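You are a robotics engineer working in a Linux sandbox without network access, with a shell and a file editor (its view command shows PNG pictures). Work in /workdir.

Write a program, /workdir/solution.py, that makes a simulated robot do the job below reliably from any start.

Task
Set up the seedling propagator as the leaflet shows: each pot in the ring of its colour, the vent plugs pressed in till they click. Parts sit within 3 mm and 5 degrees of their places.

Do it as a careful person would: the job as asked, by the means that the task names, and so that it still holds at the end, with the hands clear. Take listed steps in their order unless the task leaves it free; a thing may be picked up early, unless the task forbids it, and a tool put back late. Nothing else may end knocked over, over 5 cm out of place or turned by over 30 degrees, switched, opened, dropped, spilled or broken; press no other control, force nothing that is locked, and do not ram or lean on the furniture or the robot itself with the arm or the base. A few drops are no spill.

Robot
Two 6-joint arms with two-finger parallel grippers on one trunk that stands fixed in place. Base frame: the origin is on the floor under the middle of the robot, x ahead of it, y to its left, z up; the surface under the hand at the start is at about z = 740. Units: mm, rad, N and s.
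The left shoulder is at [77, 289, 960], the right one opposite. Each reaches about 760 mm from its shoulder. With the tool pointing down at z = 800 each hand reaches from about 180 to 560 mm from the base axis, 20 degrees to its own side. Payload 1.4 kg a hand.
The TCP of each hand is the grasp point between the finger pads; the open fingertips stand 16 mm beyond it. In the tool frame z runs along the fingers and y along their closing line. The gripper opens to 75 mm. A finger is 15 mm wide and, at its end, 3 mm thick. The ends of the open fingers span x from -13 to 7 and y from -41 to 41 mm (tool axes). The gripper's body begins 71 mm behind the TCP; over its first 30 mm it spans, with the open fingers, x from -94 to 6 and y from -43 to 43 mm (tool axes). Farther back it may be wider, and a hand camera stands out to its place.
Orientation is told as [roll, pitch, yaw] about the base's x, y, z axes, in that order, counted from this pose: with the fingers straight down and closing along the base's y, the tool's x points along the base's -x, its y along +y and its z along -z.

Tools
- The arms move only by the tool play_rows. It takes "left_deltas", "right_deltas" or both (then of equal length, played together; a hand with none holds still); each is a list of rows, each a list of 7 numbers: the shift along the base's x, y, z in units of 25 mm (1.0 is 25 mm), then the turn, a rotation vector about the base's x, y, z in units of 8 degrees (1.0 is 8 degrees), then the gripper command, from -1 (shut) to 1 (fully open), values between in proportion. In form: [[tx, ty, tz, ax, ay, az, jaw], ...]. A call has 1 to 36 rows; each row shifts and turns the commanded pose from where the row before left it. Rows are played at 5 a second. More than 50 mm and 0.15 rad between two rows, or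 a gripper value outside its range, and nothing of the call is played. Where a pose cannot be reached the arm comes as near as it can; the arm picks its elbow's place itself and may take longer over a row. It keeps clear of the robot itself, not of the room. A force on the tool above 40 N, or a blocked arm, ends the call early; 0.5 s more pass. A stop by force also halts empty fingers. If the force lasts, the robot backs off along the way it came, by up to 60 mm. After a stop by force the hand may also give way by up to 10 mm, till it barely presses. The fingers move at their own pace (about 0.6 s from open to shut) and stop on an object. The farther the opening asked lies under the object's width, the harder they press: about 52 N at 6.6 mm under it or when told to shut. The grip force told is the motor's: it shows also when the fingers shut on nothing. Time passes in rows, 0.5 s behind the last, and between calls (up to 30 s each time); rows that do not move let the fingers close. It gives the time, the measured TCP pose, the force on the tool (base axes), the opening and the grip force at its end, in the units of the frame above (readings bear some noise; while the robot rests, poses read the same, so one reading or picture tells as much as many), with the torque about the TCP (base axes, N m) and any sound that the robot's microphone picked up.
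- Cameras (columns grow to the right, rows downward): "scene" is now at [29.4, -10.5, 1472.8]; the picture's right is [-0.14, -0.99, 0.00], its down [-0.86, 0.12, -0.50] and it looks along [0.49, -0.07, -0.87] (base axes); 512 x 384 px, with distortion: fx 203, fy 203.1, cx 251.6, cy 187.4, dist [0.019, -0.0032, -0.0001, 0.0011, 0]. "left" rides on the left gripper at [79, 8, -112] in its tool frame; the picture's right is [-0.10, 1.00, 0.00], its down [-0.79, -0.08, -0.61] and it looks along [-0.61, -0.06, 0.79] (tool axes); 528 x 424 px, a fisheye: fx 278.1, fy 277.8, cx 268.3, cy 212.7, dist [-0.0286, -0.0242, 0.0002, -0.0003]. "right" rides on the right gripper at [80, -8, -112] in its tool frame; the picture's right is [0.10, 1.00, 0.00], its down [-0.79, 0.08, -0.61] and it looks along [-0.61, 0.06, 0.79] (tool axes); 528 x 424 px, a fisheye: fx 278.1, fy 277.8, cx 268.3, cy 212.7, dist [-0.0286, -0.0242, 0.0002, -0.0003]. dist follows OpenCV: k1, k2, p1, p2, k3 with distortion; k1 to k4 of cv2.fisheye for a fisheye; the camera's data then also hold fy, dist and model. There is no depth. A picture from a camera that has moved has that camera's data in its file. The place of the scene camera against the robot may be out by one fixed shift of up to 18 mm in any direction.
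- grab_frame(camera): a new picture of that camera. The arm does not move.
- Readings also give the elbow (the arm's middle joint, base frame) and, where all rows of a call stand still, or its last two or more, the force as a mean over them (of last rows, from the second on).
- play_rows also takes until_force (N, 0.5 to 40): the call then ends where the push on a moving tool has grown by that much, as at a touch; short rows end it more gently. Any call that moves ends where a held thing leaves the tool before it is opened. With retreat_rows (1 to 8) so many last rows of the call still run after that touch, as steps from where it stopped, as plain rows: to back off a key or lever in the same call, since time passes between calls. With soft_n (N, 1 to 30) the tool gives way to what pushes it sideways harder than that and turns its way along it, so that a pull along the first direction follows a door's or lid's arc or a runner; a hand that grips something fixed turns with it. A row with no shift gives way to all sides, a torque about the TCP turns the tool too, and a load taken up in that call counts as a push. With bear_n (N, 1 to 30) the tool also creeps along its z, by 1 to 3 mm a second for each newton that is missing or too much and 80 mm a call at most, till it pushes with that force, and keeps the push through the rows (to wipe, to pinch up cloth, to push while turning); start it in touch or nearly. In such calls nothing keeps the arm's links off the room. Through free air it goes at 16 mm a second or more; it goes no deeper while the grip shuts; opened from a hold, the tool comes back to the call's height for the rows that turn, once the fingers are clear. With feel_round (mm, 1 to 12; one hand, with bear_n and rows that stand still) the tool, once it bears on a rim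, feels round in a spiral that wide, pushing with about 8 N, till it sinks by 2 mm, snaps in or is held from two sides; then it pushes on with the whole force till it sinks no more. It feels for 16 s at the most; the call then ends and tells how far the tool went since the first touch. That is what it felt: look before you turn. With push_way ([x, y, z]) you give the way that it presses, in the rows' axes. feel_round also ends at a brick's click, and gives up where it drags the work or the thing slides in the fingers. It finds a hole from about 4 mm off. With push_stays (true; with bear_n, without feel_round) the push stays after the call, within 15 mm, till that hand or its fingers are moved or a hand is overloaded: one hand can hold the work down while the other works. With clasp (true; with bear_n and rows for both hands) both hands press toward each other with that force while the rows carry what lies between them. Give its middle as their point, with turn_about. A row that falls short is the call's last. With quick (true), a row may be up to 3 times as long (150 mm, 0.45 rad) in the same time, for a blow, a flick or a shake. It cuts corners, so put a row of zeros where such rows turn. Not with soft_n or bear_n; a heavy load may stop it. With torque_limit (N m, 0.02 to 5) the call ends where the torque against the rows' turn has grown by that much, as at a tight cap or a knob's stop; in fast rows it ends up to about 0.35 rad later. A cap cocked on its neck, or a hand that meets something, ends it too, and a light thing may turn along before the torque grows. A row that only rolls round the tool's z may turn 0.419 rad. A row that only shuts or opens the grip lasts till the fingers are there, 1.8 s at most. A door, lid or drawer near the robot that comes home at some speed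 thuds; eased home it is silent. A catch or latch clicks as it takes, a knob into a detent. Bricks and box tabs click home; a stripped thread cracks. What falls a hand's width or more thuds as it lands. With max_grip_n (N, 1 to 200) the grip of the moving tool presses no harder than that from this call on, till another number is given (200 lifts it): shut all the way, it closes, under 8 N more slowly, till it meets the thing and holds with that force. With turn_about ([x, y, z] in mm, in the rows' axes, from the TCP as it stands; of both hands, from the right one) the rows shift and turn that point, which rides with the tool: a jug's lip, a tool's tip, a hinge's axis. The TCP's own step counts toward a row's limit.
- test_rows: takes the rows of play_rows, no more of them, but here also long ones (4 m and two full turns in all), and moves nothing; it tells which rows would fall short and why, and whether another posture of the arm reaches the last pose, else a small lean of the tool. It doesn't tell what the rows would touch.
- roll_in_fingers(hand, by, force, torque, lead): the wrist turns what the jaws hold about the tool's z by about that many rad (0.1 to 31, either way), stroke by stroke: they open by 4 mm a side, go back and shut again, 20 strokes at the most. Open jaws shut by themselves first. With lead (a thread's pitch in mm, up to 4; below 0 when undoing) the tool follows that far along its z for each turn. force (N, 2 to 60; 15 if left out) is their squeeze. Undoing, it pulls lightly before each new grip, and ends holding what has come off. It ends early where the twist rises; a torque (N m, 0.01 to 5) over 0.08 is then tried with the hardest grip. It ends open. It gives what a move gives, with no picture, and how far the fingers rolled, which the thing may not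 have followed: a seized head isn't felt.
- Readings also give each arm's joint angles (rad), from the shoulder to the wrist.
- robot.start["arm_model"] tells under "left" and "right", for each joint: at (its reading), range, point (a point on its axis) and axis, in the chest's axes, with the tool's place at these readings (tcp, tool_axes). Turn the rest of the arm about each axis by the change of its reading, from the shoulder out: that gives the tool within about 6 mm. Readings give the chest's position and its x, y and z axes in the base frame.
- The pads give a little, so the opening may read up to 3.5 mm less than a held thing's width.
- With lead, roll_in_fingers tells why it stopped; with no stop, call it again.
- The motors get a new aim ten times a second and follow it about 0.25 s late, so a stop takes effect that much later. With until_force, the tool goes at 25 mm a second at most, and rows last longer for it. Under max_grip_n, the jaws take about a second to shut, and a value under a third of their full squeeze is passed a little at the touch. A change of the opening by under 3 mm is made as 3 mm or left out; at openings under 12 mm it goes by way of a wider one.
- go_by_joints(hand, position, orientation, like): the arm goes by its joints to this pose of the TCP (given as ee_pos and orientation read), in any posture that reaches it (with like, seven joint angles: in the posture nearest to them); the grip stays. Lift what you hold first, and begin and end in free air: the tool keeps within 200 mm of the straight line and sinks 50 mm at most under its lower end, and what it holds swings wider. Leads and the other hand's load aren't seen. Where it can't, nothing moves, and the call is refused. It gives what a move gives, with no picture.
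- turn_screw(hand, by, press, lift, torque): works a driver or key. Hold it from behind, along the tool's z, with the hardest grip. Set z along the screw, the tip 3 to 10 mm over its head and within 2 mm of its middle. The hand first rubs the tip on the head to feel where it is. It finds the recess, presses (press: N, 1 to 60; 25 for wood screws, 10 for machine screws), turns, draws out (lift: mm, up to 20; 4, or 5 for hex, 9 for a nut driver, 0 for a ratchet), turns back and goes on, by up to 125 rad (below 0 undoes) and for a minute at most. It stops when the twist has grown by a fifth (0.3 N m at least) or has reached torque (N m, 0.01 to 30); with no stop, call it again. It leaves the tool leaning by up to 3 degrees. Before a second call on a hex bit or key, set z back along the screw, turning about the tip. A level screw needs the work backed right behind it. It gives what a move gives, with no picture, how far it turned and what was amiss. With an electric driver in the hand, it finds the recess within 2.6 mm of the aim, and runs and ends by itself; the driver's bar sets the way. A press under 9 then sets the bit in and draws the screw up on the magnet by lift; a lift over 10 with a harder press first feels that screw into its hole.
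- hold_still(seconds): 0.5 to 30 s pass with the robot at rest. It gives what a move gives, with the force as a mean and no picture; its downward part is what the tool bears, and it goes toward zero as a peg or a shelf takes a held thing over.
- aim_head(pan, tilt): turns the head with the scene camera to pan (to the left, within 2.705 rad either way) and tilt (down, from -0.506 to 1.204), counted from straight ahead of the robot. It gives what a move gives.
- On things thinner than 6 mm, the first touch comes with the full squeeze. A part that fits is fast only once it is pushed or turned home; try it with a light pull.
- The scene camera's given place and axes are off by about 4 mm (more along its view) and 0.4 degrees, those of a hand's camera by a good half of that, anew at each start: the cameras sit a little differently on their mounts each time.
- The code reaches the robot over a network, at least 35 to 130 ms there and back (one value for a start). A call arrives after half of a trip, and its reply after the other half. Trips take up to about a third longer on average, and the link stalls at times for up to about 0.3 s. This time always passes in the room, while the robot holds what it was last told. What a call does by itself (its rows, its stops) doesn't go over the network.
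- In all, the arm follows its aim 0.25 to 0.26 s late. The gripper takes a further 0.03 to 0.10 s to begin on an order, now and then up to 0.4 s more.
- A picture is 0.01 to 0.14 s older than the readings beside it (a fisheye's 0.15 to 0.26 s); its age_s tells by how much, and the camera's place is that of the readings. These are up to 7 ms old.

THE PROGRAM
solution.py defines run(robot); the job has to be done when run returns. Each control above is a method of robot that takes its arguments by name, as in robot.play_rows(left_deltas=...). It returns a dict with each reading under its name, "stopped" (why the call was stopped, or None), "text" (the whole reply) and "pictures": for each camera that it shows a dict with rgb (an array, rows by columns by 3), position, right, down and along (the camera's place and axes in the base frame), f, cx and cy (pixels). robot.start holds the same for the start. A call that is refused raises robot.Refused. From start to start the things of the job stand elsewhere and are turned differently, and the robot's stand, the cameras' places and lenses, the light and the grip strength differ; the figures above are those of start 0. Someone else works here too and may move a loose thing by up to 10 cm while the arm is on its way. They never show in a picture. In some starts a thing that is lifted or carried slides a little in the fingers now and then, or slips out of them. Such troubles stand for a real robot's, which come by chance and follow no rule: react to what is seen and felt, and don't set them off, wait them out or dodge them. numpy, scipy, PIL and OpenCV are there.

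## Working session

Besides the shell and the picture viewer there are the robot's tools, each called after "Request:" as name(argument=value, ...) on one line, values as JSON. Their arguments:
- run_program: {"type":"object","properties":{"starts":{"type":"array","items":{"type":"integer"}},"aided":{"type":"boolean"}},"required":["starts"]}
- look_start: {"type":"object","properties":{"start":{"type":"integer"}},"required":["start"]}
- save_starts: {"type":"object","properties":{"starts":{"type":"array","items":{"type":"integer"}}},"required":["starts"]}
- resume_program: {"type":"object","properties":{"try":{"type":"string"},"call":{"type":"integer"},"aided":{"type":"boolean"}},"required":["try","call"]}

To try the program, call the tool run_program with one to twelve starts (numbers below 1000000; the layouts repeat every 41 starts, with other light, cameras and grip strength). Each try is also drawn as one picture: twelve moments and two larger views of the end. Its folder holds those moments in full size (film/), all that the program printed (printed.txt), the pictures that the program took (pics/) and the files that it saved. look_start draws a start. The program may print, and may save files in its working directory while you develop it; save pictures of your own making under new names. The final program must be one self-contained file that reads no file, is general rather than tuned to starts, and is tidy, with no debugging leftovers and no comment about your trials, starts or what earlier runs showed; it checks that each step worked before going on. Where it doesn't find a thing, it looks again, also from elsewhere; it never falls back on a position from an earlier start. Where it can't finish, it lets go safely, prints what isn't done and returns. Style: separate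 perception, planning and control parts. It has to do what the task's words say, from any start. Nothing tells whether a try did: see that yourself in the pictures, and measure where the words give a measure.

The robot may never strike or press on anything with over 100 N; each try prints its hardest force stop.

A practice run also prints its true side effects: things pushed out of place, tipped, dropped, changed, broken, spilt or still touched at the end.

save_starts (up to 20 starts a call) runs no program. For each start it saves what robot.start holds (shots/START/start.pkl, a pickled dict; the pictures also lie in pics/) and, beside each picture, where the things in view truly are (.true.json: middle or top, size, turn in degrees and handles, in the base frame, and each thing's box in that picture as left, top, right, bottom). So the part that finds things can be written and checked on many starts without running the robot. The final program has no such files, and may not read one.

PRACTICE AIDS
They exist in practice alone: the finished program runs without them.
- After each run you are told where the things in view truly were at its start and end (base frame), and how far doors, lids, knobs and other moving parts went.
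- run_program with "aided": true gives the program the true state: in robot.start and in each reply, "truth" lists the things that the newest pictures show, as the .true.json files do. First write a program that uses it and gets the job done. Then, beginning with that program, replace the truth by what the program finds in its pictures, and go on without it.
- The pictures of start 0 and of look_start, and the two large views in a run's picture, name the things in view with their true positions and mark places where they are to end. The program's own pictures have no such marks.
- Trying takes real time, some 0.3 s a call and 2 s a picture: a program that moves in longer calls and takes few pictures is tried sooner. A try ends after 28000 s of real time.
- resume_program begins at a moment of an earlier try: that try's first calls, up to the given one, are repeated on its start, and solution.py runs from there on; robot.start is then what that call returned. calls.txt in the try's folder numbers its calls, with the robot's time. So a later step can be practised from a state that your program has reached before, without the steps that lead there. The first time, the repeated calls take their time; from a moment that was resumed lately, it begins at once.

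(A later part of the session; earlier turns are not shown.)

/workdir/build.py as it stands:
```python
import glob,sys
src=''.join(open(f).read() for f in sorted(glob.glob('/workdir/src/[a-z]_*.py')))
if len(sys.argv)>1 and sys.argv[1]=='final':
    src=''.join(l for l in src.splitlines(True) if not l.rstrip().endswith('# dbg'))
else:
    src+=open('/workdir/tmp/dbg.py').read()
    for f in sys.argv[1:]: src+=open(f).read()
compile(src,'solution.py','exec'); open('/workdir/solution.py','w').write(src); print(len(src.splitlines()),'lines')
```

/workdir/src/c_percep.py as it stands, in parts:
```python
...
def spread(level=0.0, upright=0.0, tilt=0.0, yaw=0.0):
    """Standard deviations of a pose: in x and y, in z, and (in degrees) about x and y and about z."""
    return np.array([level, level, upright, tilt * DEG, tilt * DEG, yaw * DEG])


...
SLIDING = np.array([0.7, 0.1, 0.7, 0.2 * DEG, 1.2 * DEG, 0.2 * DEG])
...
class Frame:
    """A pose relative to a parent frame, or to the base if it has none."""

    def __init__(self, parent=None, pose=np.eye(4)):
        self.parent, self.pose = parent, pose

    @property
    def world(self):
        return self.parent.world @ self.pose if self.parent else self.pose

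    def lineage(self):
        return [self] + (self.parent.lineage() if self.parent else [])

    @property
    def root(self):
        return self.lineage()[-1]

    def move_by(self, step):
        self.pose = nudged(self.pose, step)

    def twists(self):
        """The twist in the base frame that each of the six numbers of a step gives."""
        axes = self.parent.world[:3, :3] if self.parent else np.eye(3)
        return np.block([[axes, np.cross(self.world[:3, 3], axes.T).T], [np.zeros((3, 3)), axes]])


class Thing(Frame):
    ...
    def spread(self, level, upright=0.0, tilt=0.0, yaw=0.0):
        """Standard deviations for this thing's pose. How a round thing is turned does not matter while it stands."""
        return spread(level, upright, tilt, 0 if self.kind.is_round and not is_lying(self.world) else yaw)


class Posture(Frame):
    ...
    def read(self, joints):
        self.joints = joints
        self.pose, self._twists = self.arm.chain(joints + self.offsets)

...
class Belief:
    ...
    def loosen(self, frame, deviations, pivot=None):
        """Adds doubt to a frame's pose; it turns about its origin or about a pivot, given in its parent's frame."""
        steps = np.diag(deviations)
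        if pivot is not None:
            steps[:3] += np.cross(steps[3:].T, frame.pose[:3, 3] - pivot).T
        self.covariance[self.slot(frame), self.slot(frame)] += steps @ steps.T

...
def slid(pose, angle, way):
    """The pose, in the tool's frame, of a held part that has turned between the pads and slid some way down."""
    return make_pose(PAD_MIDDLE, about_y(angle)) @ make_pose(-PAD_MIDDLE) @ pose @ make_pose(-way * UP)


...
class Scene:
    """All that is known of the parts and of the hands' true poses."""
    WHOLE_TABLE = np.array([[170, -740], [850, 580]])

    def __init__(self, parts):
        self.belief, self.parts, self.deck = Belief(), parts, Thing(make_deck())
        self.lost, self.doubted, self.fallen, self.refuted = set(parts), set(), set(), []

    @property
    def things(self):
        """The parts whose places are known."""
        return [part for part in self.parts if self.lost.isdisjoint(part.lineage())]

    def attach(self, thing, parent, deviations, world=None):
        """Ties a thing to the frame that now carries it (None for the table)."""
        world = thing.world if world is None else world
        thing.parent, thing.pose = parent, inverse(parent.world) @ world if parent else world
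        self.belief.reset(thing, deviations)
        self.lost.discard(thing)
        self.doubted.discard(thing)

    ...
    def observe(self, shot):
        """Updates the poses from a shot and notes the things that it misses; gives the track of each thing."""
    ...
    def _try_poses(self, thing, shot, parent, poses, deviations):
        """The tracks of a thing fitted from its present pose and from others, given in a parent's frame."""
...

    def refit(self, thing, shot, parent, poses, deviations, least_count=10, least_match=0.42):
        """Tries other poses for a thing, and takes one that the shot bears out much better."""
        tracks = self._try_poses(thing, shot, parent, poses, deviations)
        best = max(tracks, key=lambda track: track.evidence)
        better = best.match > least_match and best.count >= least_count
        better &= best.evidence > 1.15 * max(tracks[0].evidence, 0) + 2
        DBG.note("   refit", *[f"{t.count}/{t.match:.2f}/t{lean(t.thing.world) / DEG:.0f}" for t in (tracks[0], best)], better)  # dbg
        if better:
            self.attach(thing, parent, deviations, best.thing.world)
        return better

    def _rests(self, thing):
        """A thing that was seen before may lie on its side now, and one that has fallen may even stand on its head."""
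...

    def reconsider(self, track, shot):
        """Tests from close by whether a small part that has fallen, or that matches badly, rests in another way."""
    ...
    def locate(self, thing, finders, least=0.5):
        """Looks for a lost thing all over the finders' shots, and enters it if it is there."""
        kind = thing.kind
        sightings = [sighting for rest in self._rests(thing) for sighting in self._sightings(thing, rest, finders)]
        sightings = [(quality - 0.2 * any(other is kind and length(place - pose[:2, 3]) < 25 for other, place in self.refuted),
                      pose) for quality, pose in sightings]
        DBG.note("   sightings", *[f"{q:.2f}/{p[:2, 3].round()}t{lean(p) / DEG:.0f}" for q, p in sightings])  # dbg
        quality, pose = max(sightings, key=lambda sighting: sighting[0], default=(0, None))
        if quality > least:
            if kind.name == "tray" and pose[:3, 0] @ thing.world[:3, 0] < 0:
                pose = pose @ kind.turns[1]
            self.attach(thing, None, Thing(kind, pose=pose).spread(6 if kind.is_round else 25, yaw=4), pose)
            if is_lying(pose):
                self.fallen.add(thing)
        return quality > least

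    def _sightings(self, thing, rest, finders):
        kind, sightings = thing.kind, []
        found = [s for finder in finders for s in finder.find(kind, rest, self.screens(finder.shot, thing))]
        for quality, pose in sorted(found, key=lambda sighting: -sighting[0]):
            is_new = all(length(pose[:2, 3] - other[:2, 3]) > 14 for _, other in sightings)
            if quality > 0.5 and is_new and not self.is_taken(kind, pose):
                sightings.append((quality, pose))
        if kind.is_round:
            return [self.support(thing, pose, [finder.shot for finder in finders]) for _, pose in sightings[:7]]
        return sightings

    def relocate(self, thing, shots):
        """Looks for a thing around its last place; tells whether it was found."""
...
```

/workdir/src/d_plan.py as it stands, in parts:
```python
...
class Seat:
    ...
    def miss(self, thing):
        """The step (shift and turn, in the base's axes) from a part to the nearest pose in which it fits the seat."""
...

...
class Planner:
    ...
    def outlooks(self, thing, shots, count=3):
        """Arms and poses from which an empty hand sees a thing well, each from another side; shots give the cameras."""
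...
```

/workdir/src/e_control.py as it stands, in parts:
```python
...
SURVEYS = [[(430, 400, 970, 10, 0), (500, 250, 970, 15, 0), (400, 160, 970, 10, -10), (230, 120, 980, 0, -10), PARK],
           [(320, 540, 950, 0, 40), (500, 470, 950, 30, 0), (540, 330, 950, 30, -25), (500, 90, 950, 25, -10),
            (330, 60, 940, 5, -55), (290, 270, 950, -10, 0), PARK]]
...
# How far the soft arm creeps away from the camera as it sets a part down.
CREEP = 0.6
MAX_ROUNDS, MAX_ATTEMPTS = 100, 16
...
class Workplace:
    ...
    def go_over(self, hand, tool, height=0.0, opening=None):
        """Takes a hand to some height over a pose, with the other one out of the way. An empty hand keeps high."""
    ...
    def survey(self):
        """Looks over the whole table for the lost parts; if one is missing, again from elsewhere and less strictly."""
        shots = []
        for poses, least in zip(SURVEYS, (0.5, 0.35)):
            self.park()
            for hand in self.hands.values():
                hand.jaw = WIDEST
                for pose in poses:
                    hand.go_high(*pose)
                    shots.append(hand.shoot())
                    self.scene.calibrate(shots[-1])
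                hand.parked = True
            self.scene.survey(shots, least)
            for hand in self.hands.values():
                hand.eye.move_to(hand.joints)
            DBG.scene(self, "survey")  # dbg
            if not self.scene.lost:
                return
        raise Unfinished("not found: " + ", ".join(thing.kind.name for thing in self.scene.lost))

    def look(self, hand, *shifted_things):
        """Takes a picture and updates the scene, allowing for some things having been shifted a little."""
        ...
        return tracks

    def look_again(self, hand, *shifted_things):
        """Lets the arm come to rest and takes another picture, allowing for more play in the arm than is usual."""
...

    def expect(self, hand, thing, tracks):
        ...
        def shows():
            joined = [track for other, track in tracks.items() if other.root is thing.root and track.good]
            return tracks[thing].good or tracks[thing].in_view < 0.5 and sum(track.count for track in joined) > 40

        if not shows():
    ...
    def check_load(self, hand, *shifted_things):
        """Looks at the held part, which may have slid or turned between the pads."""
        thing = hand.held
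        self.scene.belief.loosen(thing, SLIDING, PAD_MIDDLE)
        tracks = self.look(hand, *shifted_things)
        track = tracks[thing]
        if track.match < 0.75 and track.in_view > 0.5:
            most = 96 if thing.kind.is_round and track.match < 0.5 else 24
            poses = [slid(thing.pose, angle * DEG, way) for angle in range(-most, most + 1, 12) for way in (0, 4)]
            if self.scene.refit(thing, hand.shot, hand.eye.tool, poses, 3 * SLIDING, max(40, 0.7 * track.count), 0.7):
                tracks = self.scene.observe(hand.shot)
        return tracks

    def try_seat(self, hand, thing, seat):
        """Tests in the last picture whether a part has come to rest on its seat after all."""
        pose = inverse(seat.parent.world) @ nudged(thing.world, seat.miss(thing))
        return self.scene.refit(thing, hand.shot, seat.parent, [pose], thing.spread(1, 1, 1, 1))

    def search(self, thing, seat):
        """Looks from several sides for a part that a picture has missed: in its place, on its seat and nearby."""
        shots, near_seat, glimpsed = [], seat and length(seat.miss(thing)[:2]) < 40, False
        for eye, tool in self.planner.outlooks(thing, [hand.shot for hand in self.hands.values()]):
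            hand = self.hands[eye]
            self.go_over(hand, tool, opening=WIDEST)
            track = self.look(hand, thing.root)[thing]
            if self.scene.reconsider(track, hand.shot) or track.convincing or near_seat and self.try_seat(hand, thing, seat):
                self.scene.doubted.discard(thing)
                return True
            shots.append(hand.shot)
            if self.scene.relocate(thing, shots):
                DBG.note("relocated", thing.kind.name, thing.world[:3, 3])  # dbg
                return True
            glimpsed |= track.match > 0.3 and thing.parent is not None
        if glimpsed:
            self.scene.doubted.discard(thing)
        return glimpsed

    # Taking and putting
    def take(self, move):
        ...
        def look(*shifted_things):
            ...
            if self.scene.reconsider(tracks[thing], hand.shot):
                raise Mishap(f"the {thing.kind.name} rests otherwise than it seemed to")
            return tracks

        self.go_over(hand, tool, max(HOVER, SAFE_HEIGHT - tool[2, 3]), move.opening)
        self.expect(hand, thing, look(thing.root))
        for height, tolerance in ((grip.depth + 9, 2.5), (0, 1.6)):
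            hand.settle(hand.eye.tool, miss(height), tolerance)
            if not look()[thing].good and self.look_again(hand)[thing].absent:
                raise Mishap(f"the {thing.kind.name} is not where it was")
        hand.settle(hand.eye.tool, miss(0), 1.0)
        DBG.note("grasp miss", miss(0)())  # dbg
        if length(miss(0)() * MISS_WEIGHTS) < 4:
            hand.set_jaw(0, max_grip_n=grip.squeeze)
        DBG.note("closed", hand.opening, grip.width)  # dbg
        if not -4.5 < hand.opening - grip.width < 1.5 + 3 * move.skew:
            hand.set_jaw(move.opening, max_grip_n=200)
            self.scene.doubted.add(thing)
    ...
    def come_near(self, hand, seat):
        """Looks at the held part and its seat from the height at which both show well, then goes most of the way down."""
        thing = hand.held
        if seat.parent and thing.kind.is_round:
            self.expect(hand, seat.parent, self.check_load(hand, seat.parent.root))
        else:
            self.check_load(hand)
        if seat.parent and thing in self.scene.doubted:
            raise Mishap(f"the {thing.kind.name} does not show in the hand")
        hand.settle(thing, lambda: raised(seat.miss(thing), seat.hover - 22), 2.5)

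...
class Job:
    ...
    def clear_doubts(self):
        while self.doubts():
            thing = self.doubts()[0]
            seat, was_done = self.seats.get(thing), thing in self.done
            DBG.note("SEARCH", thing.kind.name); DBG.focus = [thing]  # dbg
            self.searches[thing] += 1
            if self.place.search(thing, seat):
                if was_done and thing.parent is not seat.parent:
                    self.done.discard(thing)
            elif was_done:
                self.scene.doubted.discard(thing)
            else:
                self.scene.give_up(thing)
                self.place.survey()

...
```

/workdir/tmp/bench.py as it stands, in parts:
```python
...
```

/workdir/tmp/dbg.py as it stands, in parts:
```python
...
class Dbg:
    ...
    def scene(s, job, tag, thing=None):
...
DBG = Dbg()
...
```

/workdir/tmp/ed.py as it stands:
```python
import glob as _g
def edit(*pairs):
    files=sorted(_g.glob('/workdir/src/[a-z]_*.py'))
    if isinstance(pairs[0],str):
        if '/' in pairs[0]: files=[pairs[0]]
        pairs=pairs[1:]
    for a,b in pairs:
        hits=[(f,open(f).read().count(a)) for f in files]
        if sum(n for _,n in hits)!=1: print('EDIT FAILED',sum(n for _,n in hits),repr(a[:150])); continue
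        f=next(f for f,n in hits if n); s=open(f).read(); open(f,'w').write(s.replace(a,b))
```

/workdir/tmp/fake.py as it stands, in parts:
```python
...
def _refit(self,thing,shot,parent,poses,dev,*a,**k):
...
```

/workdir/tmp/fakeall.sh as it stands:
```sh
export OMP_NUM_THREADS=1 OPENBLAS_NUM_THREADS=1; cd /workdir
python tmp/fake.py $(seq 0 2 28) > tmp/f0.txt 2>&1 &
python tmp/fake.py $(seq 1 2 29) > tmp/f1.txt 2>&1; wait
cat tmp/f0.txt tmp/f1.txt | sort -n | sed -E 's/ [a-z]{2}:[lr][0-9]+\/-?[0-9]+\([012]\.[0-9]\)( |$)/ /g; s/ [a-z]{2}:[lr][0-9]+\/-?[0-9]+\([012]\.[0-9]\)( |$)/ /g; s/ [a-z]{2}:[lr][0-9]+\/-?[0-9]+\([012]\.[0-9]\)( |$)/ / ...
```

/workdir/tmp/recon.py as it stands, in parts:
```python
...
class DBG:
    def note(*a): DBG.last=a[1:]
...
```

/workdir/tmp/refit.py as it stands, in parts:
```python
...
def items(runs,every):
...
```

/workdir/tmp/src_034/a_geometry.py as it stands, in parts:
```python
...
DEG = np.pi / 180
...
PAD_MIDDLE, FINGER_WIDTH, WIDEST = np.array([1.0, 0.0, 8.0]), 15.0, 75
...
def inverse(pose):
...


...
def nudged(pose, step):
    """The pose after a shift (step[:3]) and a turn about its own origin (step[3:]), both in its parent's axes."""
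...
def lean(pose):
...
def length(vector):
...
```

View /workdir/tmp/m.png

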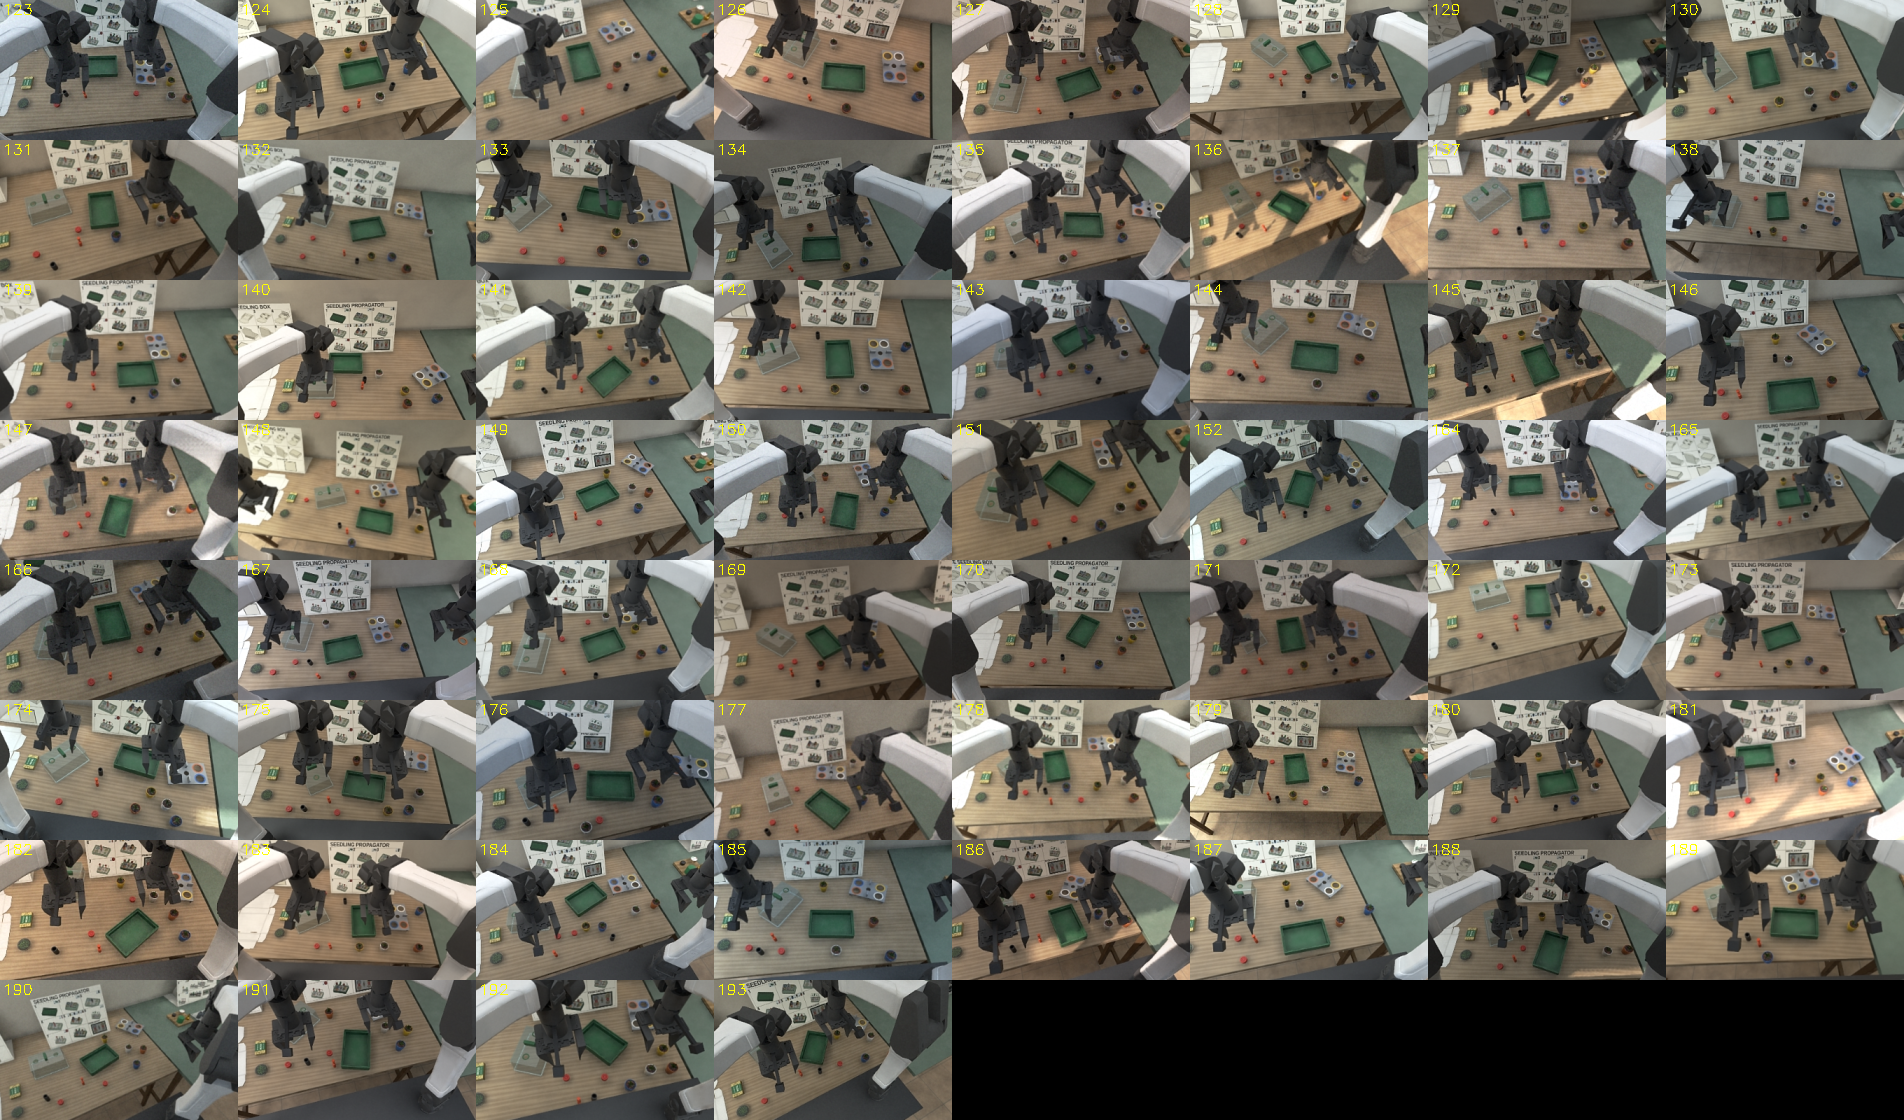

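```bash
cd /workdir && export OMP_NUM_THREADS=1 OPENBLAS_NUM_THREADS=1 && cat > tmp/e.py <<'EOF'
exec(open('tmp/ed.py').read())
edit(
('''CREEP = 0.6''','''CREEP = 0.8'''),
('''    @property
    def evidence(self):
        return self.count * (self.match - 0.35)
''','''    @property
    def evidence(self):
        return self.count * (self.match - 0.35)

    def beats(self, other):
        return self.evidence > 1.15 * max(other.evidence, 0) + 2
'''),
('''    def refit(self, thing, shot, parent, poses, deviations, least_count=10, least_match=0.42):
        """Tries other poses for a thing, and takes one that the shot bears out much better."""
        tracks = self._try_poses(thing, shot, parent, poses, deviations)
        best = max(tracks, key=lambda track: track.evidence)
        better = best.match > least_match and best.count >= least_count
        better &= best.evidence > 1.15 * max(tracks[0].evidence, 0) + 2
        DBG.note("   refit", *[f"{t.count}/{t.match:.2f}/t{lean(t.thing.world) / DEG:.0f}" for t in (tracks[0], best)], better)  # dbg
        if better:
            self.attach(thing, parent, deviations, best.thing.world)
        return better
''','''    def try_seat(self, thing, shot, seat):
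        """Tests whether a part has come to rest on its seat after all."""
        pose, deviations = inverse(seat.parent.world) @ nudged(thing.world, seat.miss(thing)), thing.spread(1, 1, 1, 1)
        present, seated = self._try_poses(thing, shot, seat.parent, [pose], deviations)
        better = seated.good and seated.beats(present)
        DBG.note("   refit", *[f"{t.count}/{t.match:.2f}/t{lean(t.thing.world) / DEG:.0f}" for t in (present, seated)], better)  # dbg
        if better:
            self.attach(thing, seat.parent, deviations, seated.thing.world)
        return better

    def try_slides(self, track, shot):
        """Tests whether a held part that matches badly has slid or turned far between the pads."""
        thing, is_round = track.thing, track.thing.kind.is_round
        if track.match > 0.75 or track.in_view < 0.5:
            return False
        most = 96 if is_round and track.match < 0.5 else 24
        poses = [slid(thing.pose, angle * DEG, way) for angle in range(-most, most + 1, 12) for way in (0, 4)]
        near, *others = self._try_poses(thing, shot, thing.parent, poses, 3 * SLIDING)
        best = max([near, *(other for other in others if other.beats(near))], key=lambda other: other.evidence)
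        better = best.beats(track) and best.match > (0.7 if is_round else 0.55) and best.count > max(40, 0.7 * track.count)
        DBG.note("   refit", *[f"{t.count}/{t.match:.2f}/t{lean(t.thing.world) / DEG:.0f}" for t in (near, best)], better)  # dbg
        if better:
            self.attach(thing, thing.parent, 3 * SLIDING, best.thing.world)
        return better
'''),
('''        thing = hand.held
        self.scene.belief.loosen(thing, SLIDING, PAD_MIDDLE)
        tracks = self.look(hand, *shifted_things)
        track = tracks[thing]
        if track.match < 0.75 and track.in_view > 0.5:
            most = 96 if thing.kind.is_round and track.match < 0.5 else 24
            poses = [slid(thing.pose, angle * DEG, way) for angle in range(-most, most + 1, 12) for way in (0, 4)]
            if self.scene.refit(thing, hand.shot, hand.eye.tool, poses, 3 * SLIDING, max(40, 0.7 * track.count), 0.7):
                tracks = self.scene.observe(hand.shot)
        return tracks

    def try_seat(self, hand, thing, seat):
        """Tests in the last picture whether a part has come to rest on its seat after all."""
        pose = inverse(seat.parent.world) @ nudged(thing.world, seat.miss(thing))
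        return self.scene.refit(thing, hand.shot, seat.parent, [pose], thing.spread(1, 1, 1, 1))
''','''        self.scene.belief.loosen(hand.held, SLIDING, PAD_MIDDLE)
        tracks = self.look(hand, *shifted_things)
        return self.scene.observe(hand.shot) if self.scene.try_slides(tracks[hand.held], hand.shot) else tracks
'''),
('''            self.try_seat(hand, thing, seat)
        if not convincing''','''            self.scene.try_seat(thing, hand.shot, seat)
        if not convincing'''),
('''        shots, near_seat, glimpsed = [], seat and length(seat.miss(thing)[:2]) < 40, False
        for eye, tool in self.planner.outlooks(thing, [hand.shot for hand in self.hands.values()]):
            hand = self.hands[eye]
            self.go_over(hand, tool, opening=WIDEST)
            track = self.look(hand, thing.root)[thing]
            if self.scene.reconsider(track, hand.shot) or track.convincing or near_seat and self.try_seat(hand, thing, seat):
                self.scene.doubted.discard(thing)
                return True
            shots.append(hand.shot)
            if self.scene.relocate(thing, shots):
                DBG.note("relocated", thing.kind.name, thing.world[:3, 3])  # dbg
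                return True
            glimpsed |= track.match > 0.3 and thing.parent is not None
        if glimpsed:
            self.scene.doubted.discard(thing)
        return glimpsed
''','''        scene, shots, matches = self.scene, [], []
        near_seat = seat and length(seat.miss(thing)[:2]) < 40
        for eye, tool in self.planner.outlooks(thing, [hand.shot for hand in self.hands.values()]):
            hand = self.hands[eye]
            self.go_over(hand, tool, opening=WIDEST)
            track = self.look(hand, thing.root)[thing]
            if scene.reconsider(track, hand.shot) or track.convincing or near_seat and scene.try_seat(thing, hand.shot, seat):
                return True
            shots.append(hand.shot)
            if scene.relocate(thing, shots):
                DBG.note("relocated", thing.kind.name, thing.world[:3, 3])  # dbg
                return True
            matches.append(track.match * (thing.parent is not None or track.in_view > 0.5))
        return bool(matches) and (max(matches) > 0.3 if thing.parent else np.median(matches) > 0.4)
'''),
('''            seat, was_done = self.seats.get(thing), thing in self.done
''','''            seat, was_done, place = self.seats.get(thing), thing in self.done, thing.middle
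'''),
('''            if self.place.search(thing, seat):
                if was_done and thing.parent is not seat.parent:
''','''            if self.place.search(thing, seat):
                self.scene.doubted.discard(thing)
                if length(thing.middle - place) < 6 and thing not in self.scene.fallen:
                    self.scene.faint.add(thing)
                if was_done and thing.parent is not seat.parent:
'''),
('''    """All that is known of the parts and of the hands' true poses."""
''','''    """All that is known of the parts and of the hands' true poses.

    A part is lost while its place is unknown, doubted when a picture has missed it, and faint once that proved wrong.
    """
'''),
('''        self.lost, self.doubted, self.fallen, self.refuted = set(parts), set(), set(), []
''','''        self.lost, self.doubted, self.faint, self.fallen, self.refuted = set(parts), set(), set(), set(), []
'''),
('''            joined = [track for other, track in tracks.items() if other.root is thing.root and track.good]
            return tracks[thing].good or tracks[thing].in_view < 0.5 and sum(track.count for track in joined) > 40
''','''            own, joined = tracks[thing], [track for other, track in tracks.items() if other.root is thing.root]
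            hidden = own.in_view < 0.5 and sum(track.count for track in joined if track.good) > 40
            return own.good or hidden or thing in self.scene.faint and own.count > 20 and own.match > 0.3
'''),
('''            if not look()[thing].good and self.look_again(hand)[thing].absent:
''','''            if not look()[thing].good and self.look_again(hand)[thing].absent and thing not in self.scene.faint:
'''),
('''        if seat.parent and thing in self.scene.doubted:
''','''        if seat.parent and thing in self.scene.doubted - self.scene.faint:
'''),
('''        sightings = [sighting for rest in self._rests(thing) for sighting in self._sightings(thing, rest, finders)]
''','''        sightings = [one for rest in self._rests(thing) for one in self._sightings(thing, rest, finders, least)]
'''),
('''    def _sightings(self, thing, rest, finders):''','''    def _sightings(self, thing, rest, finders, least):'''),
('''            if quality > 0.5 and is_new and not''','''            if quality > min(least + 0.1, 0.5) and is_new and not'''),
('''        for poses, least in zip(SURVEYS, (0.5, 0.35)):
''','''        for poses, least in zip([*SURVEYS, []], (0.5, 0.35, 0.22)):
'''),
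)
EOF
python tmp/e.py; python build.py; python tmp/smoke.py 028_start6 30 2 | tail -5; bash tmp/fakeall.sh | tail -32
```

```text
2271 lines
Trying again: the rack cannot be put down as it is held.
 132.4 closed 26 26
 132.4   #30 m2 rack 466/0.90 e[ 0.4 -4.4  0.6]y-0.4t0.1/0

0 sim 567  19 tr:r10/15(8.3)> do:l47/35(2.8) 
1 sim 516  10 or:r42/35(3.2) do:l47/40(9.0)> do:r47/35(3.0) 
2 sim 453  18 do:r13/35(2.7) Stopped: index 168 is out of bounds for axis 0 with size 2. Not in place: plug, plug.
3 sim 551  17 do:l47/10(0.0) 
4 sim 506  14 tu:r22/-25(5.3)> pl:l28/10(0.0) 
5 sim 649  20 tr:r10/20(28.7)> bl:r42/10(3.2)> ye:r42/10(3.5)> ra:r26/45(6.8)> pl:l28/20(3.4)> do:l13/55(10.8)> Stopped: index 135 is out of bounds for axis 0 with size 2. Not in place: plug, plug.
6 sim 531  17 ra:r26/25(4.1) do:l13/25(5.6)> Stopped: index 152 is out of bounds for axis 0 with size 2. Not in place: plug.
7 sim 485  11 do:l47/25(0.9) Stopped: index 135 is out of bounds for axis 0 with size 2. Not in place: plug, plug.
8 sim 533  13 tr:r10/15(14.8)> do:l13/45(16.7)> do:r13/50(9.0)> Stopped: index 146 is out of bounds for axis 0 with size 2. Not in place: plug, plug.
9 sim 475  23 do:l47/25(0.8) Stopped: index 151 is out of bounds for axis 0 with size 2. Not in place: plug, plug.
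10 sim 551  15 do:l13/25(1.0) pl:r28/-10(4.5) Stopped: index 137 is out of bounds for axis 0 with size 2. Not in place: plug.
11 sim 528  13 do:l13/10(0.1) 
12 sim 489  15 ye:r42/40(4.6) 
13 sim 520  17 wh:r42/50(8.1)> do:l47/35(11.7)> do:l13/45(7.3) Stopped: index 154 is out of bounds for axis 0 with size 2. Not in place: plug, plug.
14 sim 529  13 tr:r10/15(16.3)> ra:r7/40(4.3) do:l47/20(4.0)> Stopped: index 148 is out of bounds for axis 0 with size 2. Not in place: plug, plug.
15 sim 524  10 tr:l10/25(18.2)> ra:r26/40(7.6) or:r42/35(3.0) Stopped: index 135 is out of bounds for axis 0 with size 2. Not in place: plug, plug.
16 sim 509  10 do:l13/40(5.1) 
17 sim 544  10 tu:l22/35(3.4) wh:l42/45(7.5) ye:r42/10(4.1)> do:l13/40(4.9) Stopped: index 154 is out of bounds for axis 0 with size 2. Not in place: plug, plug.
18 sim 495  11 do:l47/40(4.4) 
19 sim 507  12 do:l13/20(0.4) Stopped: index 148 is out of bounds for axis 0 with size 2. Not in place: plug.
20 sim 511  9 do:l13/10(3.9)> 
21 sim 488  11 do:l13/15(0.2) Stopped: index 169 is out of bounds for axis 0 with size 2. Not in place: plug, plug.
22 sim 479  12 ra:r7/35(3.9) do:l47/25(4.0)> Stopped: index 151 is out of bounds for axis 0 with size 2. Not in place: plug, plug.
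23 sim 544  13 ye:r42/40(5.5)> Stopped: index 144 is out of bounds for axis 0 with size 2. Not in place: plug.
24 sim 510  18 do:l47/10(0.0) 
25 sim 487  14 do:l13/20(0.7) Stopped: index 151 is out of bounds for axis 0 with size 2. Not in place: plug.
26 sim 571  15 wh:r42/10(3.3)> ra:r16/45(20.2)> ye:r42/40(4.4) do:l13/45(8.2)> Stopped: index 136 is out of bounds for axis 0 with size 2. Not in place: plug.
27 sim 543  12 ra:r26/25(3.7)> or:r42/35(3.3) 
28 sim 565  20 tu:r22/-45(5.7)> fl:r12/-50(5.7)> bl:r42/-10(3.6) Stopped: index 161 is out of bounds for axis 0 with size 2. Not in place: plug.
29 sim 468  14 or:r42/-10(5.0) 
```

```bash
cd /workdir && grep -n "refit\|reconsider\|try_pose\|_try_poses" tmp/fake*.py tmp/exp_*.py tmp/smoke.py tmp/bench.py tmp/recon.py | cut -c1-220; sed -n 1,200p tmp/fake.py | grep -n "Scene\.\|class \|def " | cut -c1-200
```

```text
tmp/fake.py:40:def _refit(self,thing,shot,parent,poses,dev,*a,**k):
tmp/fake.py:43:Scene.observe=_obs; Scene.survey=_survey; Scene.calibrate=lambda s,shot:True; Scene.refit=_refit
tmp/fake_top.py:40:def _refit(self,thing,shot,parent,poses,dev,*a,**k):
tmp/fake_top.py:43:Scene.observe=_obs; Scene.survey=_survey; Scene.calibrate=lambda s,shot:True; Scene.refit=_refit
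tmp/bench.py:15:            g=Thing(own.kind,pose=shifted(own.pose,d)); t=try_pose(Sh,g,g.spread(1,1,1,1),[t for t in things if t is not own]+[hand,Thing(make_deck())])
tmp/recon.py:1:# replays reconsider on the pictures before each grasp of round parts; prints changes against the true tilt
tmp/recon.py:18:            t0=time.time(); r=sc.reconsider(Track(own),Sh); tot+=1
4:class Fake:
5:    class Refused(Exception): pass
6:    def __init__(s,n):
9:    def reply(s):
15:    def play_rows(s,left_deltas=None,right_deltas=None,**kw):
27:    def grab_frame(s,camera): s.pics+=1; return s.reply()
28:    def aim_head(s,**k): return s.reply()
30:    def go_by_joints(s,hand,**k): print('GOBY'); s.cmd[hand]=Arm(hand).forward(s.q[hand]); return s.reply()
31:def _obs(self,shot):
36:def _survey(self,shots,least=0):
40:def _refit(self,thing,shot,parent,poses,dev,*a,**k):
43:Scene.observe=_obs; Scene.survey=_survey; Scene.calibrate=lambda s,shot:True; Scene.refit=_refit
46:def take(self,move): R.width=move.grip.width; return _take(self,move)
49:def press(self,*a):
55:def mv(t,m): OUT.append(f'{t.kind.name[:2]}:{m.eye.arm.side[0]}{m.grip.width}/{round(np.degrees(np.arcsin(-m.hold[2,0])))}({m.cost:.1f})'+('' if m.seat.parent else '>')); _mv(t,m)
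```

```bash
cd /workdir && export OMP_NUM_THREADS=1 OPENBLAS_NUM_THREADS=1 && sed -n 40,43p tmp/fake.py && python - <<'EOF'
for f in('tmp/fake.py','tmp/fake_top.py'):
    s=open(f).read()
    s=s.replace("Scene.refit=_refit","Scene.try_slides=lambda *a:False; Scene.try_seat=lambda self,thing,shot,seat:_refit(self,thing,shot,seat.parent,[inverse(seat.parent.world)@nudged(thing.world,seat.miss(thing))],thing.spread(1,1,1,1))")
    open(f,'w').write(s)
EOF
bash tmp/fakeall.sh | grep -c sim;  grep -h "Stopped\|Trying" tmp/f0.txt tmp/f1.txt | cut -c1-200
```

```text
def _refit(self,thing,shot,parent,poses,dev,*a,**k):
    if a: return False
    self.attach(thing,parent,dev,parent.world@poses[0]); return True
Scene.observe=_obs; Scene.survey=_survey; Scene.calibrate=lambda s,shot:True; Scene.refit=_refit
30
```

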